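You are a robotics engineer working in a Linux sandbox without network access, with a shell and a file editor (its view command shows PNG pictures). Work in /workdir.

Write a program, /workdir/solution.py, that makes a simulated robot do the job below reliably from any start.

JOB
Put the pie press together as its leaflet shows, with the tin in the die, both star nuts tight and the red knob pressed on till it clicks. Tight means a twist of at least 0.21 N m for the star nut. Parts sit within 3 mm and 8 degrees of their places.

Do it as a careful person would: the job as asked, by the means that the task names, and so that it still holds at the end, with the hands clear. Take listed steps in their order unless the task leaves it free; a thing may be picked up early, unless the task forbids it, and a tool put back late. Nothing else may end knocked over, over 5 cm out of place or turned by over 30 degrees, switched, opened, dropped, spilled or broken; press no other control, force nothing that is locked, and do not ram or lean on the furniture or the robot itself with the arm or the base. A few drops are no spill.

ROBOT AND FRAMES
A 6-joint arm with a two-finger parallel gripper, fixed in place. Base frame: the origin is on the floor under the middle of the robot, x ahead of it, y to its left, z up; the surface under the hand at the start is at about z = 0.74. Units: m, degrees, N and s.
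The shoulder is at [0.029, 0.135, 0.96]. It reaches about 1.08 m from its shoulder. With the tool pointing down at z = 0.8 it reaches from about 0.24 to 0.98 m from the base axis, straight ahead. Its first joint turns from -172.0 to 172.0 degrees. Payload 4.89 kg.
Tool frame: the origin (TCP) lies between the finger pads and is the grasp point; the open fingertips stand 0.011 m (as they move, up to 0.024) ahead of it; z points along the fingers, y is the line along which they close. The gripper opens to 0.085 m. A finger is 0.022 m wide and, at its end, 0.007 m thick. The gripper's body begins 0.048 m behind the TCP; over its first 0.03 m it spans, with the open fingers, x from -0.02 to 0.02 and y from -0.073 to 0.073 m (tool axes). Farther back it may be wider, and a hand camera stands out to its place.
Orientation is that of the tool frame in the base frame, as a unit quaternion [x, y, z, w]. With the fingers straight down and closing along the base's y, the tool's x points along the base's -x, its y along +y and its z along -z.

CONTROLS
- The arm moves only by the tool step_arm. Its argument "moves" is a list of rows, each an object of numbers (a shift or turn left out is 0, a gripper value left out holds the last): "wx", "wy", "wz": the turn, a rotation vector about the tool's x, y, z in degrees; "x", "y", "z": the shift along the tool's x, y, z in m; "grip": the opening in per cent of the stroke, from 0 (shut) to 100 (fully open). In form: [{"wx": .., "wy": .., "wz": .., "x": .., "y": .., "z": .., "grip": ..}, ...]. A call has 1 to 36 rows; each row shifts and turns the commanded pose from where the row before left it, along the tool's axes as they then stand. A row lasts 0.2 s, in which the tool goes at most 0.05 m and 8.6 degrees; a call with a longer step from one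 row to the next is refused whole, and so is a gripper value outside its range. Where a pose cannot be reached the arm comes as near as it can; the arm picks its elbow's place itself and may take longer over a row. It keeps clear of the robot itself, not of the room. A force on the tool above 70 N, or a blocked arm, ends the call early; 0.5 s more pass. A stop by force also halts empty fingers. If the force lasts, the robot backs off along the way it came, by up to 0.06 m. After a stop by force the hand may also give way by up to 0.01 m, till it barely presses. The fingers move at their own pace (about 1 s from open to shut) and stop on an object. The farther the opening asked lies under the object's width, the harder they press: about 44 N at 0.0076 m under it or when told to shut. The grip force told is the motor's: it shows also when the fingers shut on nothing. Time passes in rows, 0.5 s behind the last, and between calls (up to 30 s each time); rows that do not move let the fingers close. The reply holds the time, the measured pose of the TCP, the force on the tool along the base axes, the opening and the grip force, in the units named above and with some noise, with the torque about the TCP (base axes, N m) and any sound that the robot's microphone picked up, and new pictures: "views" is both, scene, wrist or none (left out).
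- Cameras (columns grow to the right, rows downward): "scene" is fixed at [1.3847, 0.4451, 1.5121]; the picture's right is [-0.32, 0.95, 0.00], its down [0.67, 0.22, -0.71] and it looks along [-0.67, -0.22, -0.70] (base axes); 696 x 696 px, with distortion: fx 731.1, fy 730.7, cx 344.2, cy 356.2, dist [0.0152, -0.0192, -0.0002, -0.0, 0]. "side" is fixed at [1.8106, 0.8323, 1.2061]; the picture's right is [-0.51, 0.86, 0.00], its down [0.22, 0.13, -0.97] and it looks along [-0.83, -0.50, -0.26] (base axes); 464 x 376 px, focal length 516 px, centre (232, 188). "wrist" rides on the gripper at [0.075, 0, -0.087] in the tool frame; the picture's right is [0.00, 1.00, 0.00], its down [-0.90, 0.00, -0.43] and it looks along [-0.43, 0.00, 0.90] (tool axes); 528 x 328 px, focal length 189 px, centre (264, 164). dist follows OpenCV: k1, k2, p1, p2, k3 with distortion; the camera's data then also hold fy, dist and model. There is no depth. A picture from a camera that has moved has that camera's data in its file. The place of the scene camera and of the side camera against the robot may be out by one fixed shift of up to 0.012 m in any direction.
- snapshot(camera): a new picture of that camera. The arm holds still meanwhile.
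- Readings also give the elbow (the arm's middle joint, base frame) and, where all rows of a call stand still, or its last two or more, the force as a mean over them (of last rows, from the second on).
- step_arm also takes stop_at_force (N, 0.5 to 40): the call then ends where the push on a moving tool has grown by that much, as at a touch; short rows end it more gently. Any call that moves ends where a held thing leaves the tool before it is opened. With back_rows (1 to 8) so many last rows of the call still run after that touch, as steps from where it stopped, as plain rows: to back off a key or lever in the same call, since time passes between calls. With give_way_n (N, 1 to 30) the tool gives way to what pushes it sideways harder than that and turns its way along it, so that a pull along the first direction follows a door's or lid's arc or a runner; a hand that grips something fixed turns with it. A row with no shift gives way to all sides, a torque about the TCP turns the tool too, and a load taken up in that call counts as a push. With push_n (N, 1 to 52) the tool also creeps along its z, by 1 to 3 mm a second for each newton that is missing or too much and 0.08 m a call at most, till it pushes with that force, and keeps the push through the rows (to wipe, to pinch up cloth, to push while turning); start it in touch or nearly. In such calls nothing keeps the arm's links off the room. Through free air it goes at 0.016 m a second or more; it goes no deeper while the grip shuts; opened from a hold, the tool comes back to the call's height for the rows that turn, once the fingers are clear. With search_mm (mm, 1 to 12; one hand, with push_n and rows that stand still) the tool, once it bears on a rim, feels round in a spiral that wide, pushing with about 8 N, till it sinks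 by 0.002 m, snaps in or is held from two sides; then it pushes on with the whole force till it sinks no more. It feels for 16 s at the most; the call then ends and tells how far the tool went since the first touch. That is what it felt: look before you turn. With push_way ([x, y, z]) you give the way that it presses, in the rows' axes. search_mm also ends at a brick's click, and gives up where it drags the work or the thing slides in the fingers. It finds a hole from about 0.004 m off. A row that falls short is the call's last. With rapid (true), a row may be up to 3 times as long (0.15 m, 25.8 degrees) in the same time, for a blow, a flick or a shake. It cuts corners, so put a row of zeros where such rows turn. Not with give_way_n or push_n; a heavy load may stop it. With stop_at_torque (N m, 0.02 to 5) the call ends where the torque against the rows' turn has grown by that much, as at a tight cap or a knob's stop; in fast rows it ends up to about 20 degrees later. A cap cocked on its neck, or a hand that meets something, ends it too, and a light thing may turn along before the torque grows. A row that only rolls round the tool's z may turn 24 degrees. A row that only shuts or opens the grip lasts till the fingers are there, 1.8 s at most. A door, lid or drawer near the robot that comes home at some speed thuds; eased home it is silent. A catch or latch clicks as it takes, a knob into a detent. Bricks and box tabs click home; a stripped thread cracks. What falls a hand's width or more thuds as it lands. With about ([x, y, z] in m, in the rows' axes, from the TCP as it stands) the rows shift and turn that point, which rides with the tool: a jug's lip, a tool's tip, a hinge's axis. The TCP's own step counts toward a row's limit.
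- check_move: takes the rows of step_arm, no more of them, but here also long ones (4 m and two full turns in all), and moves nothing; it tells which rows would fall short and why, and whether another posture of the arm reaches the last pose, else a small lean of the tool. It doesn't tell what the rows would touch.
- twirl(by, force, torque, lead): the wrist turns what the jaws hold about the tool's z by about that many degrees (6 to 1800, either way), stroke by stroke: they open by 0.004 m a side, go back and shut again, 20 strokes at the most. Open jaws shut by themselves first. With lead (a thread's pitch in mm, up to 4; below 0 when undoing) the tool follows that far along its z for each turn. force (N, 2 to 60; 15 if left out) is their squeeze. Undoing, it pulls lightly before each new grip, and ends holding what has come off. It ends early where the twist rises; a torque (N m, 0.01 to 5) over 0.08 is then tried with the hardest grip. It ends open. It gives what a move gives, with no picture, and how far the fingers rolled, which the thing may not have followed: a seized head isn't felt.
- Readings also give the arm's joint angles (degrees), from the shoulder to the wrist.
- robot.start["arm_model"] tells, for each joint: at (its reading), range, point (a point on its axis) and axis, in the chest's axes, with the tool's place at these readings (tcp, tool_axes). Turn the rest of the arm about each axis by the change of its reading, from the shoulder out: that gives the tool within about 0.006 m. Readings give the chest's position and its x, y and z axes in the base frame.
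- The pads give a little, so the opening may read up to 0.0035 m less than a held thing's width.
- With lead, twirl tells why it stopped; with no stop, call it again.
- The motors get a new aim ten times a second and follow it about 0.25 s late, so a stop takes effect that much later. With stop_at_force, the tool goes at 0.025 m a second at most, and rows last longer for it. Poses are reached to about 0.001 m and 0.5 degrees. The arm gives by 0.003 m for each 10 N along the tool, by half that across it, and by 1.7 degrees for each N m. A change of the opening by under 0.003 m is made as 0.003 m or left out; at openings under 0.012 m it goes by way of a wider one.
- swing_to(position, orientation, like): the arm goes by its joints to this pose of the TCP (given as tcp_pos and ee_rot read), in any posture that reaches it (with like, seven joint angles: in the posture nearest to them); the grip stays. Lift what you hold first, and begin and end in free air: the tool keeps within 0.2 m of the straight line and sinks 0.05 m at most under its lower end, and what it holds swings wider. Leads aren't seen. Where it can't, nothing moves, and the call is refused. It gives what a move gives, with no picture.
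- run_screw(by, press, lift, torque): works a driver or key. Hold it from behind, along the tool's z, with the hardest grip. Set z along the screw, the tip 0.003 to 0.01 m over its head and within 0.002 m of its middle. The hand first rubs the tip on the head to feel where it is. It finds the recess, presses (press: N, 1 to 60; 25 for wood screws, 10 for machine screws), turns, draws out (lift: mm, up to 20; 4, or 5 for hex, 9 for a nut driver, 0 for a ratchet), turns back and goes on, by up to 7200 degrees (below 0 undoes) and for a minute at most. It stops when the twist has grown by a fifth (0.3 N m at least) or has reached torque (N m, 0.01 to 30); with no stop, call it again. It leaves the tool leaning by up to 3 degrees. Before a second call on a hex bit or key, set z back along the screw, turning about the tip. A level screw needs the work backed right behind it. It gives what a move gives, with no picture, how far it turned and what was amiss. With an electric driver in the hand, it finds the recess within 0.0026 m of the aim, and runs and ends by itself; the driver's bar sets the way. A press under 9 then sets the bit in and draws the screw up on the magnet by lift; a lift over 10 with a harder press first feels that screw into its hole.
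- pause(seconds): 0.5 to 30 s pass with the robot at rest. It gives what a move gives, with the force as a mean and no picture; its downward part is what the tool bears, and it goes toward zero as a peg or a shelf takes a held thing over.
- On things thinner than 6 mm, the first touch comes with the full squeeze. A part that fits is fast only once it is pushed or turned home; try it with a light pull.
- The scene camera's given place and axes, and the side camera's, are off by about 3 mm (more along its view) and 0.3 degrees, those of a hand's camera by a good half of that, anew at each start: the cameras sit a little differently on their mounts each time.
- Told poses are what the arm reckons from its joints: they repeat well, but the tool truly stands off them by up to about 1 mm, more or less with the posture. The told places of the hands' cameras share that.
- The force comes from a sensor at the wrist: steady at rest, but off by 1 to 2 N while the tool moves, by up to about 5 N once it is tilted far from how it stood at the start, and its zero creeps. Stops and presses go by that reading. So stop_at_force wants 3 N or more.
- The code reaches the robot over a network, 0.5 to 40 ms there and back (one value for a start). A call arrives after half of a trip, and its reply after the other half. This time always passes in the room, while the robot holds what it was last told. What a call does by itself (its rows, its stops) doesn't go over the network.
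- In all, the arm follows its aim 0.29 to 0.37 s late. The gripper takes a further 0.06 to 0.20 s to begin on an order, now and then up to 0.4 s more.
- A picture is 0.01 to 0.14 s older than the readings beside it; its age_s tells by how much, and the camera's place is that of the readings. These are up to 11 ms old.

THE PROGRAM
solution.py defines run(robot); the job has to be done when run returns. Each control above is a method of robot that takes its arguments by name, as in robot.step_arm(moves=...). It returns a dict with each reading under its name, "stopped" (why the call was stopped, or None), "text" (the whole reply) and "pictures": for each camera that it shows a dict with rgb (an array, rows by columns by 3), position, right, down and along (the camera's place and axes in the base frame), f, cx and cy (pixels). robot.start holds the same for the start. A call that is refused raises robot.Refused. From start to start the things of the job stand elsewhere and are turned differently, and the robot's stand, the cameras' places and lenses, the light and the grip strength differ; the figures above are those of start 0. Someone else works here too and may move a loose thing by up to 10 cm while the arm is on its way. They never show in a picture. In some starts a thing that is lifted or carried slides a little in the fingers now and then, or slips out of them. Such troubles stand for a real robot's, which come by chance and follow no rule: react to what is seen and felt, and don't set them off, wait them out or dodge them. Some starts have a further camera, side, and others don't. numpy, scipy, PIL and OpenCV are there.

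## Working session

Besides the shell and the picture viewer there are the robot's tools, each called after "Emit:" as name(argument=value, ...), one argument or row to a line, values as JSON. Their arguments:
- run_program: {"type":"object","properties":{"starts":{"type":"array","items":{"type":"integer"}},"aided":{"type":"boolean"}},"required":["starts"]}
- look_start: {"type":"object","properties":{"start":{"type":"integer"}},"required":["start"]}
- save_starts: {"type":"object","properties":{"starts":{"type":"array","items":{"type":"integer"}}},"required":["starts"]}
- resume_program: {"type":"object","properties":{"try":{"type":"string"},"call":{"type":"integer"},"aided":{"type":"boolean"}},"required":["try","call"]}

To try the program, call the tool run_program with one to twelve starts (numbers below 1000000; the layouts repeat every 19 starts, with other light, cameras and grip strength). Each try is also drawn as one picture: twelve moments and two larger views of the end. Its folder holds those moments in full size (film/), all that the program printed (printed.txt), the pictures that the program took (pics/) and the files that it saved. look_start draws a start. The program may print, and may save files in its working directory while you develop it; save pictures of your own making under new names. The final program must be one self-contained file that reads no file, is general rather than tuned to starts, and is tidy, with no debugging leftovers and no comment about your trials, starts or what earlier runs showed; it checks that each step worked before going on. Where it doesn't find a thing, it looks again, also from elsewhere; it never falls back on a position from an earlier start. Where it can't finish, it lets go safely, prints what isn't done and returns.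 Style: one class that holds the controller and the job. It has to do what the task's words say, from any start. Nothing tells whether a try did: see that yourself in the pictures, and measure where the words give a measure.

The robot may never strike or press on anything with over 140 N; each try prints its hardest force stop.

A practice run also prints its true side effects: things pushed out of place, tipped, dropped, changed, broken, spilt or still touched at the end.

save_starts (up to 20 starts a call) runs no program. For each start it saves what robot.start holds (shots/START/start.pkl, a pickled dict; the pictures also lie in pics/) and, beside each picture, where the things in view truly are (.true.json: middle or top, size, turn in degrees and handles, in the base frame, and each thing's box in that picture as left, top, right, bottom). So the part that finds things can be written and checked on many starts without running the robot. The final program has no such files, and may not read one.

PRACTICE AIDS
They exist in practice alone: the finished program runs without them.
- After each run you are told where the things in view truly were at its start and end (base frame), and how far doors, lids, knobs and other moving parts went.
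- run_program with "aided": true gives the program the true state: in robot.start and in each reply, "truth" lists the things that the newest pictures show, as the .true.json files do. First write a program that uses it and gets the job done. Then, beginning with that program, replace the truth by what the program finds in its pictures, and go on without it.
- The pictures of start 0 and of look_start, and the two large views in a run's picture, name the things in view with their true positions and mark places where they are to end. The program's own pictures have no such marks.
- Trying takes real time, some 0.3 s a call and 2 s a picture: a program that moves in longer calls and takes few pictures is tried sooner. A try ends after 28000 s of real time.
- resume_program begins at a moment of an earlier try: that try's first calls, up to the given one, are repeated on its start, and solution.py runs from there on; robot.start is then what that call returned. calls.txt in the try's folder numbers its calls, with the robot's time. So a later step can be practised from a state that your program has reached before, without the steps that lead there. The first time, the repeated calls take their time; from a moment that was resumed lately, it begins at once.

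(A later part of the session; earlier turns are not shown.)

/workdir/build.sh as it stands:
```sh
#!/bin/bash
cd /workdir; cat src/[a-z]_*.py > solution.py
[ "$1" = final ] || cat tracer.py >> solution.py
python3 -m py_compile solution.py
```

Emit:
run_program(
  starts=[70,71,72,73,74,75,76,77],
  aided=true,
)

```text
start 70: the program ran to its end; ended at 1504 s after 531 calls; force stops 0; side effects: press bush was dropped, not set down; press plate was dropped, not set down; press die was dropped, not set down; press punch was dropped, not set down; picture: runs/025_start70/film.png
truly, at the start (base frame, m): pie press base middle [0.68, 0.125, 0.81], turned 180.0 degrees; bottom die middle [0.835, 0.145, 0.758], turned -130.0 degrees; party pie tin middle [0.747, 0.002, 0.751], turned 96.0 degrees; crimping plate middle [0.805, 0.303, 0.756], turned 173.0 degrees; top punch middle [0.516, 0.17, 0.802], turned 112.0 degrees; crosshead middle [0.593, 0.301, 0.748], turned -180.0 degrees; guide bush middle [0.509, -0.04, 0.751], turned 180.0 degrees; stop collar middle [0.517, 0.046, 0.746], turned -33.0 degrees; spacer sleeve middle [0.861, 0.064, 0.761], turned 154.0 degrees; spacer sleeve middle [0.793, 0.227, 0.761], turned -86.0 degrees; star nut middle [0.605, 0.225, 0.748], turned 128.0 degrees; star nut middle [0.44, 0.115, 0.748], turned -154.0 degrees; palm knob middle [0.622, 0.002, 0.757], turned 160.0 degrees; pie press leaflet middle [0.79, -0.194, 0.873], turned -177.0 degrees
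truly, at the end (base frame, m): pie press base middle [0.68, 0.125, 0.81], turned -180.0 degrees; bottom die middle [0.841, 0.144, 0.758], turned 175.0 degrees; party pie tin middle [0.74, 0.005, 0.751], turned -117.0 degrees; crimping plate middle [0.805, 0.304, 0.756], turned 166.0 degrees; top punch middle [0.5, 0.186, 0.802], turned -7.0 degrees; crosshead middle [0.593, 0.301, 0.748], turned -180.0 degrees; guide bush middle [0.52, -0.035, 0.751], turned 143.0 degrees; stop collar middle [0.5, 0.047, 0.746], turned 103.0 degrees; spacer sleeve middle [0.863, 0.064, 0.761], turned 154.0 degrees; spacer sleeve middle [0.793, 0.227, 0.761], turned -86.0 degrees; star nut middle [0.605, 0.225, 0.748], turned 128.0 degrees; star nut middle [0.439, 0.039, 0.748], turned -157.0 degrees; palm knob middle [0.618, -0.013, 0.757], turned 173.0 degrees; pie press leaflet middle [0.794, -0.196, 0.873], turned -176.0 degrees; plate rest middle [0.805, 0.303, 0.746], turned 173.0 degrees
truly, parts that move: white pastry box lid flap turns from 90 (shut) to 0 (open) degrees: 0 at the start, 0 to 0 on the way, 0 at the end; white pastry box lid turns from 90 (shut) to 0 (open) degrees: 0 at the start, 0 to 0 on the way, 0 at the end; white pastry box left lid wing turns from 90 (shut) to 0 (open) degrees: 0 at the start, 0 to 0 on the way, 0 at the end; white pastry box right lid wing turns from 90 (shut) to 0 (open) degrees: 0 at the start, 0 to 0 on the way, 0 at the end

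start 71: the program ran to its end; ended at 892 s after 286 calls; force stops 0; side effects: none; picture: runs/025_start71/film.png
truly, at the start (base frame, m): pie press base middle [0.684, 0.126, 0.81], turned -11.0 degrees; bottom die middle [0.976, -0.006, 0.758], turned 93.0 degrees; party pie tin middle [0.867, 0.074, 0.751], turned -61.0 degrees; crimping plate middle [0.775, 0.273, 0.756], turned 161.0 degrees; top punch middle [0.376, -0.016, 0.802], turned 60.0 degrees; crosshead middle [0.473, 0.227, 0.748], turned 73.0 degrees; guide bush middle [0.612, 0.253, 0.751], turned -84.0 degrees; stop collar middle [0.367, 0.154, 0.746], turned 94.0 degrees; spacer sleeve middle [0.901, 0.18, 0.761], turned 126.0 degrees; spacer sleeve middle [0.595, -0.009, 0.761], turned -41.0 degrees; star nut middle [0.446, 0.046, 0.748], turned -30.0 degrees; star nut middle [0.554, 0.248, 0.748], turned 146.0 degrees; palm knob middle [0.524, 0.072, 0.757], turned 13.0 degrees; pie press leaflet middle [0.644, -0.162, 0.873], turned -174.0 degrees
truly, at the end (base frame, m): pie press base middle [0.684, 0.126, 0.81], turned -11.0 degrees; bottom die middle [0.976, -0.006, 0.758], turned 93.0 degrees; party pie tin middle [0.878, -0.01, 0.751], turned 36.0 degrees; crimping plate middle [0.776, 0.267, 0.756], turned 164.0 degrees; top punch middle [0.583, -0.014, 0.762], turned -172.0 degrees; crosshead middle [0.473, 0.227, 0.748], turned 73.0 degrees; guide bush middle [0.612, 0.253, 0.751], turned -84.0 degrees; stop collar middle [0.367, 0.154, 0.746], turned 94.0 degrees; spacer sleeve middle [0.901, 0.18, 0.761], turned 126.0 degrees; spacer sleeve middle [0.603, -0.009, 0.761], turned -46.0 degrees; star nut middle [0.439, 0.11, 0.748], turned 143.0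 degrees; star nut middle [0.554, 0.248, 0.748], turned 146.0 degrees; palm knob middle [0.446, 0.033, 0.757], turned 13.0 degrees; plate rest middle [0.775, 0.273, 0.746], turned 161.0 degrees; white pastry box lid flap middle [0.962, 0.185, 0.741], turned to 0.0 degrees (shut 90.0, open 0.0); white pastry box right lid wing middle [1.057, 0.282, 0.741], turned to 0.0 degrees (shut 90.0, open 0.0)
truly, parts that move: white pastry box lid flap turns from 90 (shut) to 0 (open) degrees: 0 at the start, 0 to 0 on the way, 0 at the end; white pastry box lid turns from 90 (shut) to 0 (open) degrees: 0 at the start, 0 to 0 on the way, 0 at the end; white pastry box left lid wing turns from 90 (shut) to 0 (open) degrees: 0 at the start, 0 to 0 on the way, 0 at the end; white pastry box right lid wing turns from 90 (shut) to 0 (open) degrees: 0 at the start, 0 to 0 on the way, 0 at the end

start 72: the program ran to its end; ended at 847 s after 326 calls; force stops 0; side effects: press die was dropped, not set down; press crosshead was dropped, not set down; press plate was dropped, not set down; picture: runs/025_start72/film.png
truly, at the start (base frame, m): pie press base middle [0.686, 0.171, 0.81], turned 175.0 degrees; bottom die middle [0.912, 0.231, 0.758], turned 136.0 degrees; party pie tin middle [0.961, 0.097, 0.751], turned 22.0 degrees; crimping plate middle [0.821, 0.347, 0.756], turned 166.0 degrees; top punch middle [0.532, 0.215, 0.802], turned -54.0 degrees; crosshead middle [0.576, 0.346, 0.748], turned 177.0 degrees; guide bush middle [0.493, 0.04, 0.751], turned 60.0 degrees; stop collar middle [0.76, 0.005, 0.746], turned 103.0 degrees; spacer sleeve middle [0.831, 0.234, 0.761], turned -68.0 degrees; spacer sleeve middle [0.84, 0.157, 0.761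], turned 31.0 degrees; star nut middle [0.501, 0.132, 0.748], turned 38.0 degrees; star nut middle [0.603, 0.264, 0.748], turned 81.0 degrees; palm knob middle [0.687, 0.063, 0.757], turned 123.0 degrees
truly, at the end (base frame, m): pie press base middle [0.686, 0.171, 0.81], turned 175.0 degrees; bottom die middle [0.732, 0.081, 0.758], turned -109.0 degrees; party pie tin middle [0.883, 0.072, 0.751], turned 44.0 degrees; crimping plate middle [0.71, 0.213, 0.765], turned 177.0 degrees; top punch middle [0.532, 0.216, 0.802], turned -56.0 degrees; crosshead middle [0.581, 0.34, 0.748], turned 167.0 degrees; guide bush middle [0.493, 0.04, 0.751], turned 60.0 degrees; stop collar middle [0.68, 0.165, 0.765], turned -154.0 degrees; spacer sleeve middle [0.837, 0.256, 0.761], turned -75.0 degrees; spacer sleeve middle [0.909, 0.099, 0.761], turned 109.0 degrees; star nut middle [0.501, 0.132, 0.748], turned 38.0 degrees; star nut middle [0.603, 0.264, 0.748], turned 81.0 degrees; palm knob middle [0.926, 0.191, 0.757], turned -49.0 degrees; plate rest middle [0.821, 0.346, 0.746], turned 166.0 degrees; pie press leaflet middle [0.729, -0.14, 0.873], turned 176.0 degrees; white pastry box lid flap middle [1.012, 0.235, 0.741], turned to 0.0 degrees (shut 90.0, open 0.0)
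truly, parts that move: white pastry box lid flap turns from 90 (shut) to 0 (open) degrees: 0 at the start, 0 to 0 on the way, 0 at the end; white pastry box lid turns from 90 (shut) to 0 (open) degrees: 0 at the start, 0 to 0 on the way, 0 at the end; white pastry box left lid wing turns from 90 (shut) to 0 (open) degrees: 0 at the start, 0 to 0 on the way, 0 at the end; white pastry box right lid wing turns from 90 (shut) to 0 (open) degrees: 0 at the start, 0 to 0 on the way, 0 at the end

start 73: the program ran to its end; ended at 803 s after 325 calls; force stops 0; side effects: press punch was dropped, not set down; press crosshead was dropped, not set down; press bush was dropped, not set down; picture: runs/025_start73/film.png
truly, at the start (base frame, m): pie press base middle [0.616, 0.123, 0.81], turned -92.0 degrees; bottom die middle [0.842, 0.155, 0.758], turned -103.0 degrees; party pie tin middle [0.764, -0.012, 0.751], turned -18.0 degrees; crimping plate middle [0.723, 0.308, 0.756], turned -178.0 degrees; top punch middle [0.584, -0.04, 0.802], turned -65.0 degrees; crosshead middle [0.524, 0.286, 0.748], turned 166.0 degrees; guide bush middle [0.73, 0.187, 0.751], turned 24.0 degrees; stop collar middle [0.469, 0.084, 0.746], turned 38.0 degrees; spacer sleeve middle [0.95, -0.051, 0.761], turned 101.0 degrees; spacer sleeve middle [0.756, 0.131, 0.761], turned -93.0 degrees; star nut middle [0.504, 0.186, 0.748], turned -25.0 degrees; star nut middle [0.442, -0.021, 0.748], turned 30.0 degrees; palm knob middle [0.807, 0.081, 0.757], turned 90.0 degrees; plate rest middle [0.723, 0.308, 0.746], turned -178.0 degrees
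truly, at the end (base frame, m): pie press base middle [0.616, 0.123, 0.81], turned -92.0 degrees; bottom die middle [0.868, 0.151, 0.758], turned -100.0 degrees; party pie tin middle [0.749, -0.065, 0.751], turned -21.0 degrees; crimping plate middle [0.723, 0.31, 0.756], turned -178.0 degrees; top punch middle [0.654, -0.036, 0.802], turned 145.0 degrees; crosshead middle [0.585, 0.175, 0.775], turned -95.0 degrees; guide bush middle [0.836, 0.003, 0.751], turned -11.0 degrees; stop collar middle [0.476, 0.082, 0.746], turned 150.0 degrees; spacer sleeve middle [0.95, -0.051, 0.761], turned 101.0 degrees; spacer sleeve middle [0.756, 0.131, 0.761], turned -93.0 degrees; star nut middle [0.504, 0.186, 0.748], turned -25.0 degrees; star nut middle [0.438, -0.017, 0.748], turned 31.0 degrees; palm knob middle [0.515, -0.007, 0.757], turned -43.0 degrees; pie press leaflet middle [0.684, -0.194, 0.873], turned 177.0 degrees; white pastry box lid flap middle [1.012, 0.185, 0.741], turned to 0.0 degrees (shut 90.0, open 0.0); white pastry box left lid wing middle [1.107, 0.088, 0.741], turned to 0.0 degrees (shut 90.0, open 0.0)
truly, parts that move: white pastry box lid flap turns from 90 (shut) to 0 (open) degrees: 0 at the start, 0 to 0 on the way, 0 at the end; white pastry box lid turns from 90 (shut) to 0 (open) degrees: 0 at the start, 0 to 0 on the way, 0 at the end; white pastry box left lid wing turns from 90 (shut) to 0 (open) degrees: 0 at the start, 0 to 0 on the way, 0 at the end; white pastry box right lid wing turns from 90 (shut) to 0 (open) degrees: 0 at the start, 0 to 0 on the way, 0 at the end

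start 74: the program ran to its end; ended at 1302 s after 435 calls; force stops 0; side effects: press bush was dropped, not set down; press punch was dropped, not set down; press die was dropped, not set down; press plate was dropped, not set down; picture: runs/025_start74/film.png
truly, at the start (base frame, m): pie press base middle [0.742, 0.171, 0.81], turned 179.0 degrees; bottom die middle [0.968, 0.268, 0.758], turned 16.0 degrees; party pie tin middle [0.781, 0.06, 0.751], turned -56.0 degrees; crimping plate middle [0.799, 0.354, 0.756], turned -175.0 degrees; top punch middle [0.685, 0.056, 0.802], turned -146.0 degrees; crosshead middle [0.585, 0.247, 0.748], turned -93.0 degrees; guide bush middle [0.517, 0.303, 0.751], turned 107.0 degrees; stop collar middle [0.516, 0.188, 0.746], turned -149.0 degrees; spacer sleeve middle [0.828, 0.277, 0.761], turned 160.0 degrees; spacer sleeve middle [0.954, 0.086, 0.761], turned -148.0 degrees; star nut middle [0.673, 0.284, 0.748], turned -167.0 degrees; star nut middle [0.589, 0.075, 0.748], turned -154.0 degrees; palm knob middle [0.9, 0.084, 0.757], turned 96.0 degrees; pie press leaflet middle [0.813, -0.109, 0.873], turned -179.0 degrees
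truly, at the end (base frame, m): pie press base middle [0.742, 0.171, 0.81], turned 179.0 degrees; bottom die middle [0.906, 0.224, 0.758], turned 44.0 degrees; party pie tin middle [0.781, 0.06, 0.751], turned -56.0 degrees; crimping plate middle [0.729, 0.313, 0.759], turned 153.0 degrees; top punch middle [1.044, 0.16, 0.762], turned 1.0 degrees; crosshead middle [0.585, 0.247, 0.748], turned -93.0 degrees; guide bush middle [0.758, 0.281, 0.753], turned 4.0 degrees; stop collar middle [0.517, 0.19, 0.746], turned -147.0 degrees; spacer sleeve middle [0.925, 0.295, 0.751], turned 169.0 degrees; spacer sleeve middle [0.958, 0.082, 0.761], turned -156.0 degrees; star nut middle [0.664, 0.288, 0.748], turned -150.0 degrees; star nut middle [0.581, 0.077, 0.748], turned -148.0 degrees; palm knob middle [0.902, 0.072, 0.757], turned 62.0 degrees; plate rest middle [0.799, 0.355, 0.746], turned -174.0 degrees; white pastry box lid flap middle [1.062, 0.235, 0.741], turned to 0.0 degrees (shut 90.0, open 0.0); pie press leaflet middle [0.813, -0.11, 0.873], turned -179.0 degrees
truly, parts that move: white pastry box lid flap turns from 90 (shut) to 0 (open) degrees: 0 at the start, 0 to 0 on the way, 0 at the end; white pastry box left lid wing turns from 90 (shut) to 0 (open) degrees: 0 at the start, 0 to 0 on the way, 0 at the end; white pastry box lid turns from 90 (shut) to 0 (open) degrees: 0 at the start, 0 to 0 on the way, 0 at the end; white pastry box right lid wing turns from 90 (shut) to 0 (open) degrees: 0 at the start, 0 to 0 on the way, 0 at the end

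start 75: the program ran to its end; ended at 1052 s after 387 calls; force stops 0; side effects: press plate was dropped, not set down; press die was dropped, not set down; press punch was dropped, not set down; picture: runs/025_start75/film.png
truly, at the start (base frame, m): pie press base middle [0.611, 0.106, 0.81], turned 179.0 degrees; bottom die middle [0.871, 0.157, 0.758], turned 82.0 degrees; party pie tin middle [0.947, -0.051, 0.751], turned -5.0 degrees; crimping plate middle [0.806, 0.298, 0.756], turned 166.0 degrees; top punch middle [0.794, 0.082, 0.802], turned 74.0 degrees; crosshead middle [0.506, 0.29, 0.748], turned 180.0 degrees; guide bush middle [0.525, 0.341, 0.751], turned 161.0 degrees; stop collar middle [0.559, 0.205, 0.746], turned 99.0 degrees; spacer sleeve middle [0.792, -0.009, 0.761], turned 88.0 degrees; spacer sleeve middle [0.745, 0.171, 0.761], turned 50.0 degrees; star nut middle [0.498, 0.227, 0.748], turned 70.0 degrees; star nut middle [0.437, 0.097, 0.748], turned -65.0 degrees; palm knob middle [0.475, 0.009, 0.757], turned 36.0 degrees
truly, at the end (base frame, m): pie press base middle [0.611, 0.106, 0.81], turned 179.0 degrees; bottom die middle [0.892, 0.047, 0.758], turned -160.0 degrees; party pie tin middle [0.659, 0.083, 0.77], turned 39.0 degrees; crimping plate middle [0.661, 0.184, 0.755], turned 161.0 degrees; top punch middle [0.785, 0.153, 0.762], turned -47.0 degrees; crosshead middle [0.506, 0.29, 0.748], turned 180.0 degrees; guide bush middle [0.525, 0.341, 0.751], turned 161.0 degrees; stop collar middle [0.606, 0.113, 0.765], turned 111.0 degrees; spacer sleeve middle [0.792, -0.009, 0.761], turned 88.0 degrees; spacer sleeve middle [0.752, 0.18, 0.761], turned 41.0 degrees; star nut middle [0.498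, 0.227, 0.748], turned 70.0 degrees; star nut middle [0.437, 0.097, 0.748], turned -65.0 degrees; palm knob middle [0.854, 0.186, 0.757], turned -101.0 degrees; pie press leaflet middle [0.638, -0.166, 0.873], turned -179.0 degrees; plate rest middle [0.804, 0.303, 0.746], turned 169.0 degrees; white pastry box lid flap middle [0.962, 0.185, 0.741], turned to -0.0 degrees (shut 90.0, open 0.0)
truly, parts that move: white pastry box lid flap turns from 90 (shut) to 0 (open) degrees: 0 at the start, 0 to 0 on the way, -0 at the end; white pastry box lid turns from 90 (shut) to 0 (open) degrees: 0 at the start, 0 to 0 on the way, 0 at the end; white pastry box left lid wing turns from 90 (shut) to 0 (open) degrees: 0 at the start, 0 to 0 on the way, 0 at the end; white pastry box right lid wing turns from 90 (shut) to 0 (open) degrees: 0 at the start, 0 to 0 on the way, 0 at the end

start 76: the program ran to its end; ended at 1918 s after 613 calls; force stops 0; side effects: none; picture: runs/025_start76/film.png
truly, at the start (base frame, m): pie press base middle [0.721, 0.183, 0.81], turned 180.0 degrees; bottom die middle [0.892, 0.14, 0.758], turned 63.0 degrees; party pie tin middle [1.021, 0.079, 0.751], turned -23.0 degrees; crimping plate middle [0.933, 0.305, 0.756], turned 169.0 degrees; top punch middle [0.651, 0.037, 0.802], turned -112.0 degrees; crosshead middle [0.646, 0.37, 0.748], turned -177.0 degrees; guide bush middle [0.508, 0.004, 0.751], turned 119.0 degrees; stop collar middle [0.581, 0.269, 0.746], turned -45.0 degrees; spacer sleeve middle [0.93, 0.057, 0.761], turned 63.0 degrees; spacer sleeve middle [0.959, 0.219, 0.761], turned -143.0 degrees; star nut middle [0.797, 0.293, 0.748], turned 10.0 degrees; star nut middle [0.514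, 0.214, 0.748], turned 7.0 degrees; palm knob middle [0.787, 0.029, 0.757], turned -135.0 degrees; pie press leaflet middle [0.773, -0.127, 0.873], turned 179.0 degrees
truly, at the end (base frame, m): pie press base middle [0.721, 0.183, 0.81], turned 180.0 degrees; bottom die middle [0.537, 0.186, 0.758], turned -72.0 degrees; party pie tin middle [1.021, 0.079, 0.751], turned -23.0 degrees; crimping plate middle [0.934, 0.306, 0.756], turned 168.0 degrees; top punch middle [0.681, 0.042, 0.802], turned -24.0 degrees; crosshead middle [0.646, 0.37, 0.748], turned -177.0 degrees; guide bush middle [0.52, 0.044, 0.751], turned 72.0 degrees; stop collar middle [0.681, 0.195, 0.771], turned -29.0 degrees; spacer sleeve middle [0.93, 0.057, 0.761], turned 63.0 degrees; spacer sleeve middle [0.959, 0.219, 0.761], turned -143.0 degrees; star nut middle [0.797, 0.293, 0.748], turned 10.0 degrees; star nut middle [0.501, 0.235, 0.748], turned 8.0 degrees; palm knob middle [0.718, 0.184, 0.776], turned -73.0 degrees; white pastry box lid flap middle [1.062, 0.235, 0.741], turned to 0.0 degrees (shut 90.0, open 0.0); plate rest middle [0.933, 0.306, 0.746], turned 169.0 degrees; white pastry box left lid wing middle [1.157, 0.138, 0.741], turned to 0.0 degrees (shut 90.0, open 0.0)
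truly, parts that move: white pastry box lid flap turns from 90 (shut) to 0 (open) degrees: 0 at the start, 0 to 0 on the way, 0 at the end; white pastry box lid turns from 90 (shut) to 0 (open) degrees: 0 at the start, 0 to 0 on the way, 0 at the end; white pastry box left lid wing turns from 90 (shut) to 0 (open) degrees: 0 at the start, 0 to 0 on the way, 0 at the end; white pastry box right lid wing turns from 90 (shut) to 0 (open) degrees: 0 at the start, 0 to 0 on the way, 0 at the end

start 77: the program ran to its end; ended at 1058 s after 361 calls; force stops 0; side effects: press crosshead was dropped, not set down; press bush was dropped, not set down; press die was dropped, not set down; press punch was dropped, not set down; picture: runs/025_start77/film.png
truly, at the start (base frame, m): pie press base middle [0.669, 0.185, 0.81], turned -177.0 degrees; bottom die middle [0.645, 0.053, 0.758], turned 78.0 degrees; party pie tin middle [0.848, 0.04, 0.751], turned 79.0 degrees; crimping plate middle [0.802, 0.312, 0.756], turned -170.0 degrees; top punch middle [0.457, 0.044, 0.802], turned -55.0 degrees; crosshead middle [0.581, 0.341, 0.748], turned 179.0 degrees; guide bush middle [0.712, 0.393, 0.751], turned 150.0 degrees; stop collar middle [0.561, 0.092, 0.746], turned 132.0 degrees; spacer sleeve middle [0.806, 0.107, 0.761], turned -48.0 degrees; spacer sleeve middle [0.871, 0.135, 0.761], turned -65.0 degrees; star nut middle [0.437, 0.376, 0.748], turned -127.0 degrees; star nut middle [0.512, 0.23, 0.748], turned 70.0 degrees; palm knob middle [0.634, 0.283, 0.757], turned 105.0 degrees; pie press leaflet middle [0.713, -0.124, 0.873], turned 178.0 degrees; plate rest middle [0.802, 0.312, 0.746], turned -170.0 degrees
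truly, at the end (base frame, m): pie press base middle [0.669, 0.185, 0.81], turned -177.0 degrees; bottom die middle [0.646, 0.042, 0.758], turned -150.0 degrees; party pie tin middle [0.822, 0.046, 0.751], turned 76.0 degrees; crimping plate middle [0.804, 0.312, 0.756], turned -171.0 degrees; top punch middle [0.457, 0.043, 0.802], turned -44.0 degrees; crosshead middle [0.621, 0.248, 0.756], turned -177.0 degrees; guide bush middle [0.686, 0.279, 0.752], turned 123.0 degrees; stop collar middle [0.633, 0.159, 0.765], turned 96.0 degrees; spacer sleeve middle [0.804, 0.108, 0.761], turned -50.0 degrees; spacer sleeve middle [0.871, 0.135, 0.761], turned -65.0 degrees; star nut middle [0.437, 0.376, 0.748], turned -127.0 degrees; star nut middle [0.512, 0.23, 0.748], turned 70.0 degrees; palm knob middle [0.469, 0.144, 0.757], turned -98.0 degrees; plate rest middle [0.802, 0.312, 0.746], turned -170.0 degrees; pie press leaflet middle [0.713, -0.124, 0.873], turned 178.0 degrees; white pastry box lid flap middle [1.012, 0.235, 0.741], turned to 0.0 degrees (shut 90.0, open 0.0)
truly, parts that move: white pastry box lid flap turns from 90 (shut) to 0 (open) degrees: 0 at the start, 0 to 0 on the way, 0 at the end; white pastry box lid turns from 90 (shut) to 0 (open) degrees: 0 at the start, 0 to 0 on the way, 0 at the end; white pastry box right lid wing turns from 90 (shut) to 0 (open) degrees: 0 at the start, 0 to 0 on the way, 0 at the end; white pastry box left lid wing turns from 90 (shut) to 0 (open) degrees: 0 at the start, 0 to 0 on the way, 0 at the end
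```

```bash
cd /workdir; ./build.sh final; for d in runs/025_start*; do echo "${d##*start}: $(grep -E '^ *(RESULT|NOPICK)' $d/log.txt | sed 's/RESULT //; s/ after /:/; s/ERR the [a-z]* lies where the hand cannot take it/CANT/' | cut -c1-60 | tr '\n' ',')"; done; for d in runs/025_start*; do grep -E '^ *(TRUTH|RESULT)' $d/log.txt | grep -B1 -E 'RESULT .*(lost|ERR|loop|CRASH)' | grep TRUTH | sed "s/^/${d##*start} /" | cut -c1-150; done
```

```text
70: punch ok:1,tin ok:1,punch ok:2,bush ok:2,knob ok:2,plate ok:0,die ok:2,collar ok:1,
71: punch lost:0,NOPICK,tin loop:5,plate ok:0,knob CRASH Traceback (most recent call last):,
72: tin ok:0,knob ok:2,punch ok:0,die ok:0,crosshead ok:0,knob ok:3,collar CANT,plate ok:0,
73: punch ok:1,die ok:0,tin CANT,knob ok:2,collar ok:1,punch ok:0,crosshead CANT,bush ok:2,
74: bush ok:2,punch loop:5,die ok:0,NOPICK,knob ok:0,NOPICK,collar ok:0,plate ok:0,
75: die ok:2,plate ok:0,knob ok:2,collar CANT,punch ok:1,knob ok:2,punch CANT,tin ok:0,
76: bush ok:2,die ok:1,NOPICK,punch ok:1,punch ok:2,knob ok:0,knob ok:0,collar loop:5,
77: knob ok:2,knob ok:1,die lost:0,punch ok:0,tin ok:0,bush ok:0,crosshead CANT,collar ok:1,
71 TRUTH punch [([0.586, -0.013, 0.761], 90)] found None
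71 TRUTH tin [([0.878, -0.01, 0.751], 180)] found ('[0.8774, -0.01028, 0.7499]', 180)
72 TRUTH collar [([0.689, 0.164, 0.765], 0)] found ('[0.689, 0.1644, 0.7647]', 0)
73 TRUTH tin [([0.749, -0.065, 0.751], 0)] found ('[0.6544, -0.03677, 0.7601]', 15)
73 TRUTH crosshead [([0.585, 0.175, 0.775], 90)] found ('[0.5853, 0.1749, 0.7746]', 90)
74 TRUTH punch [([0.942, 0.171, 0.761], 90)] found ('[0.9415, 0.1711, 0.7612]', 90)
75 TRUTH collar [([0.607, 0.113, 0.765], 0)] found ('[0.6074, 0.1128, 0.7642]', 0)
75 TRUTH punch [([0.785, 0.153, 0.762], 90)] found ('[0.785, 0.1539, 0.7614]', 90)
76 TRUTH collar [([0.681, 0.195, 0.771], 90)] found ('[0.9591, 0.2022, 0.7533]', 97)
77 TRUTH die [([0.646, 0.042, 0.758], 180)] found None
77 TRUTH crosshead [([0.621, 0.248, 0.756], 90)] found ('[0.6215, 0.2485, 0.756]', 90)
```

```bash
cd /workdir && ls && grep -n -A25 "Traceback" runs/025_start71/log.txt | head -80; wc -l solution.py src/*
```

```text
__pycache__
build.sh
data.py
dev.py
dimfit.py
exp.sh
lib0.py
pics
runs
shots
solution.py
solution_v023.py
src
src_ctx2
src_ctx5
start0
sumlog.sh
t1.py
t10.py
t11.py
t12.py
t13.py
t14.py
t15.py
t16.py
t17.py
t18.py
t19.py
t2.py
t20.py
t21.py
t22.py
t23.py
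t24.py
t25.py
t26.py
t27.py
t28.py
t3.py
t30.py
t31.py
t32.py
t4.py
t5.py
t6.py
t7.py
t8.py
t9.py
tools.py
tracer.py
v
x1.py
x2.py
x3.py
x4.py
x5.py
785:RESULT knob CRASH Traceback (most recent call last):
786-  File "solution.py", line 1558, in experiment
787-    if part is None or not j.pick(part, j.plan_grasp(part, place), PARTS[kind].width):
788-                           ~~~~~~^^^^^^^^^^^^^^^^^^^^^^^^^^^^^^^^^^^^^^^^^^^^^^^^^^^^
789-  File "solution.py", line 1502, in g
790-    try: r = f(self, *a, **k)
791-             ~^^^^^^^^^^^^^^^
792-  File "solution.py", line 1230, in pick
793-    arrived = self.travel(shifted(part.pose @ inverse(hold), UP * HOVER), width + PLAY)
794-                                              ~~~~~~~^^^^^^
795-  File "solution.py", line 38, in inverse
796-    out[:3, :3] = frame[:3, :3].T
797-                  ~~~~~^^^^^^^^
798-TypeError: 'NoneType' object is not subscriptable
799-
800-DONE fitted 0 tight 0.00 clicked False
801-END real 982 s
  1464 solution.py
    77 src/a_geom.py
   149 src/b_shapes.py
    29 src/c_hand.py
   118 src/d_vision.py
   226 src/e_find.py
   203 src/f_room.py
   662 src/g_job.py
  2928 total
```

```bash
cd /workdir; cat build.sh
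```

```text
#!/bin/bash
cd /workdir; cat src/[a-z]_*.py > solution.py
[ "$1" = final ] || cat tracer.py >> solution.py
python3 -m py_compile solution.py
```

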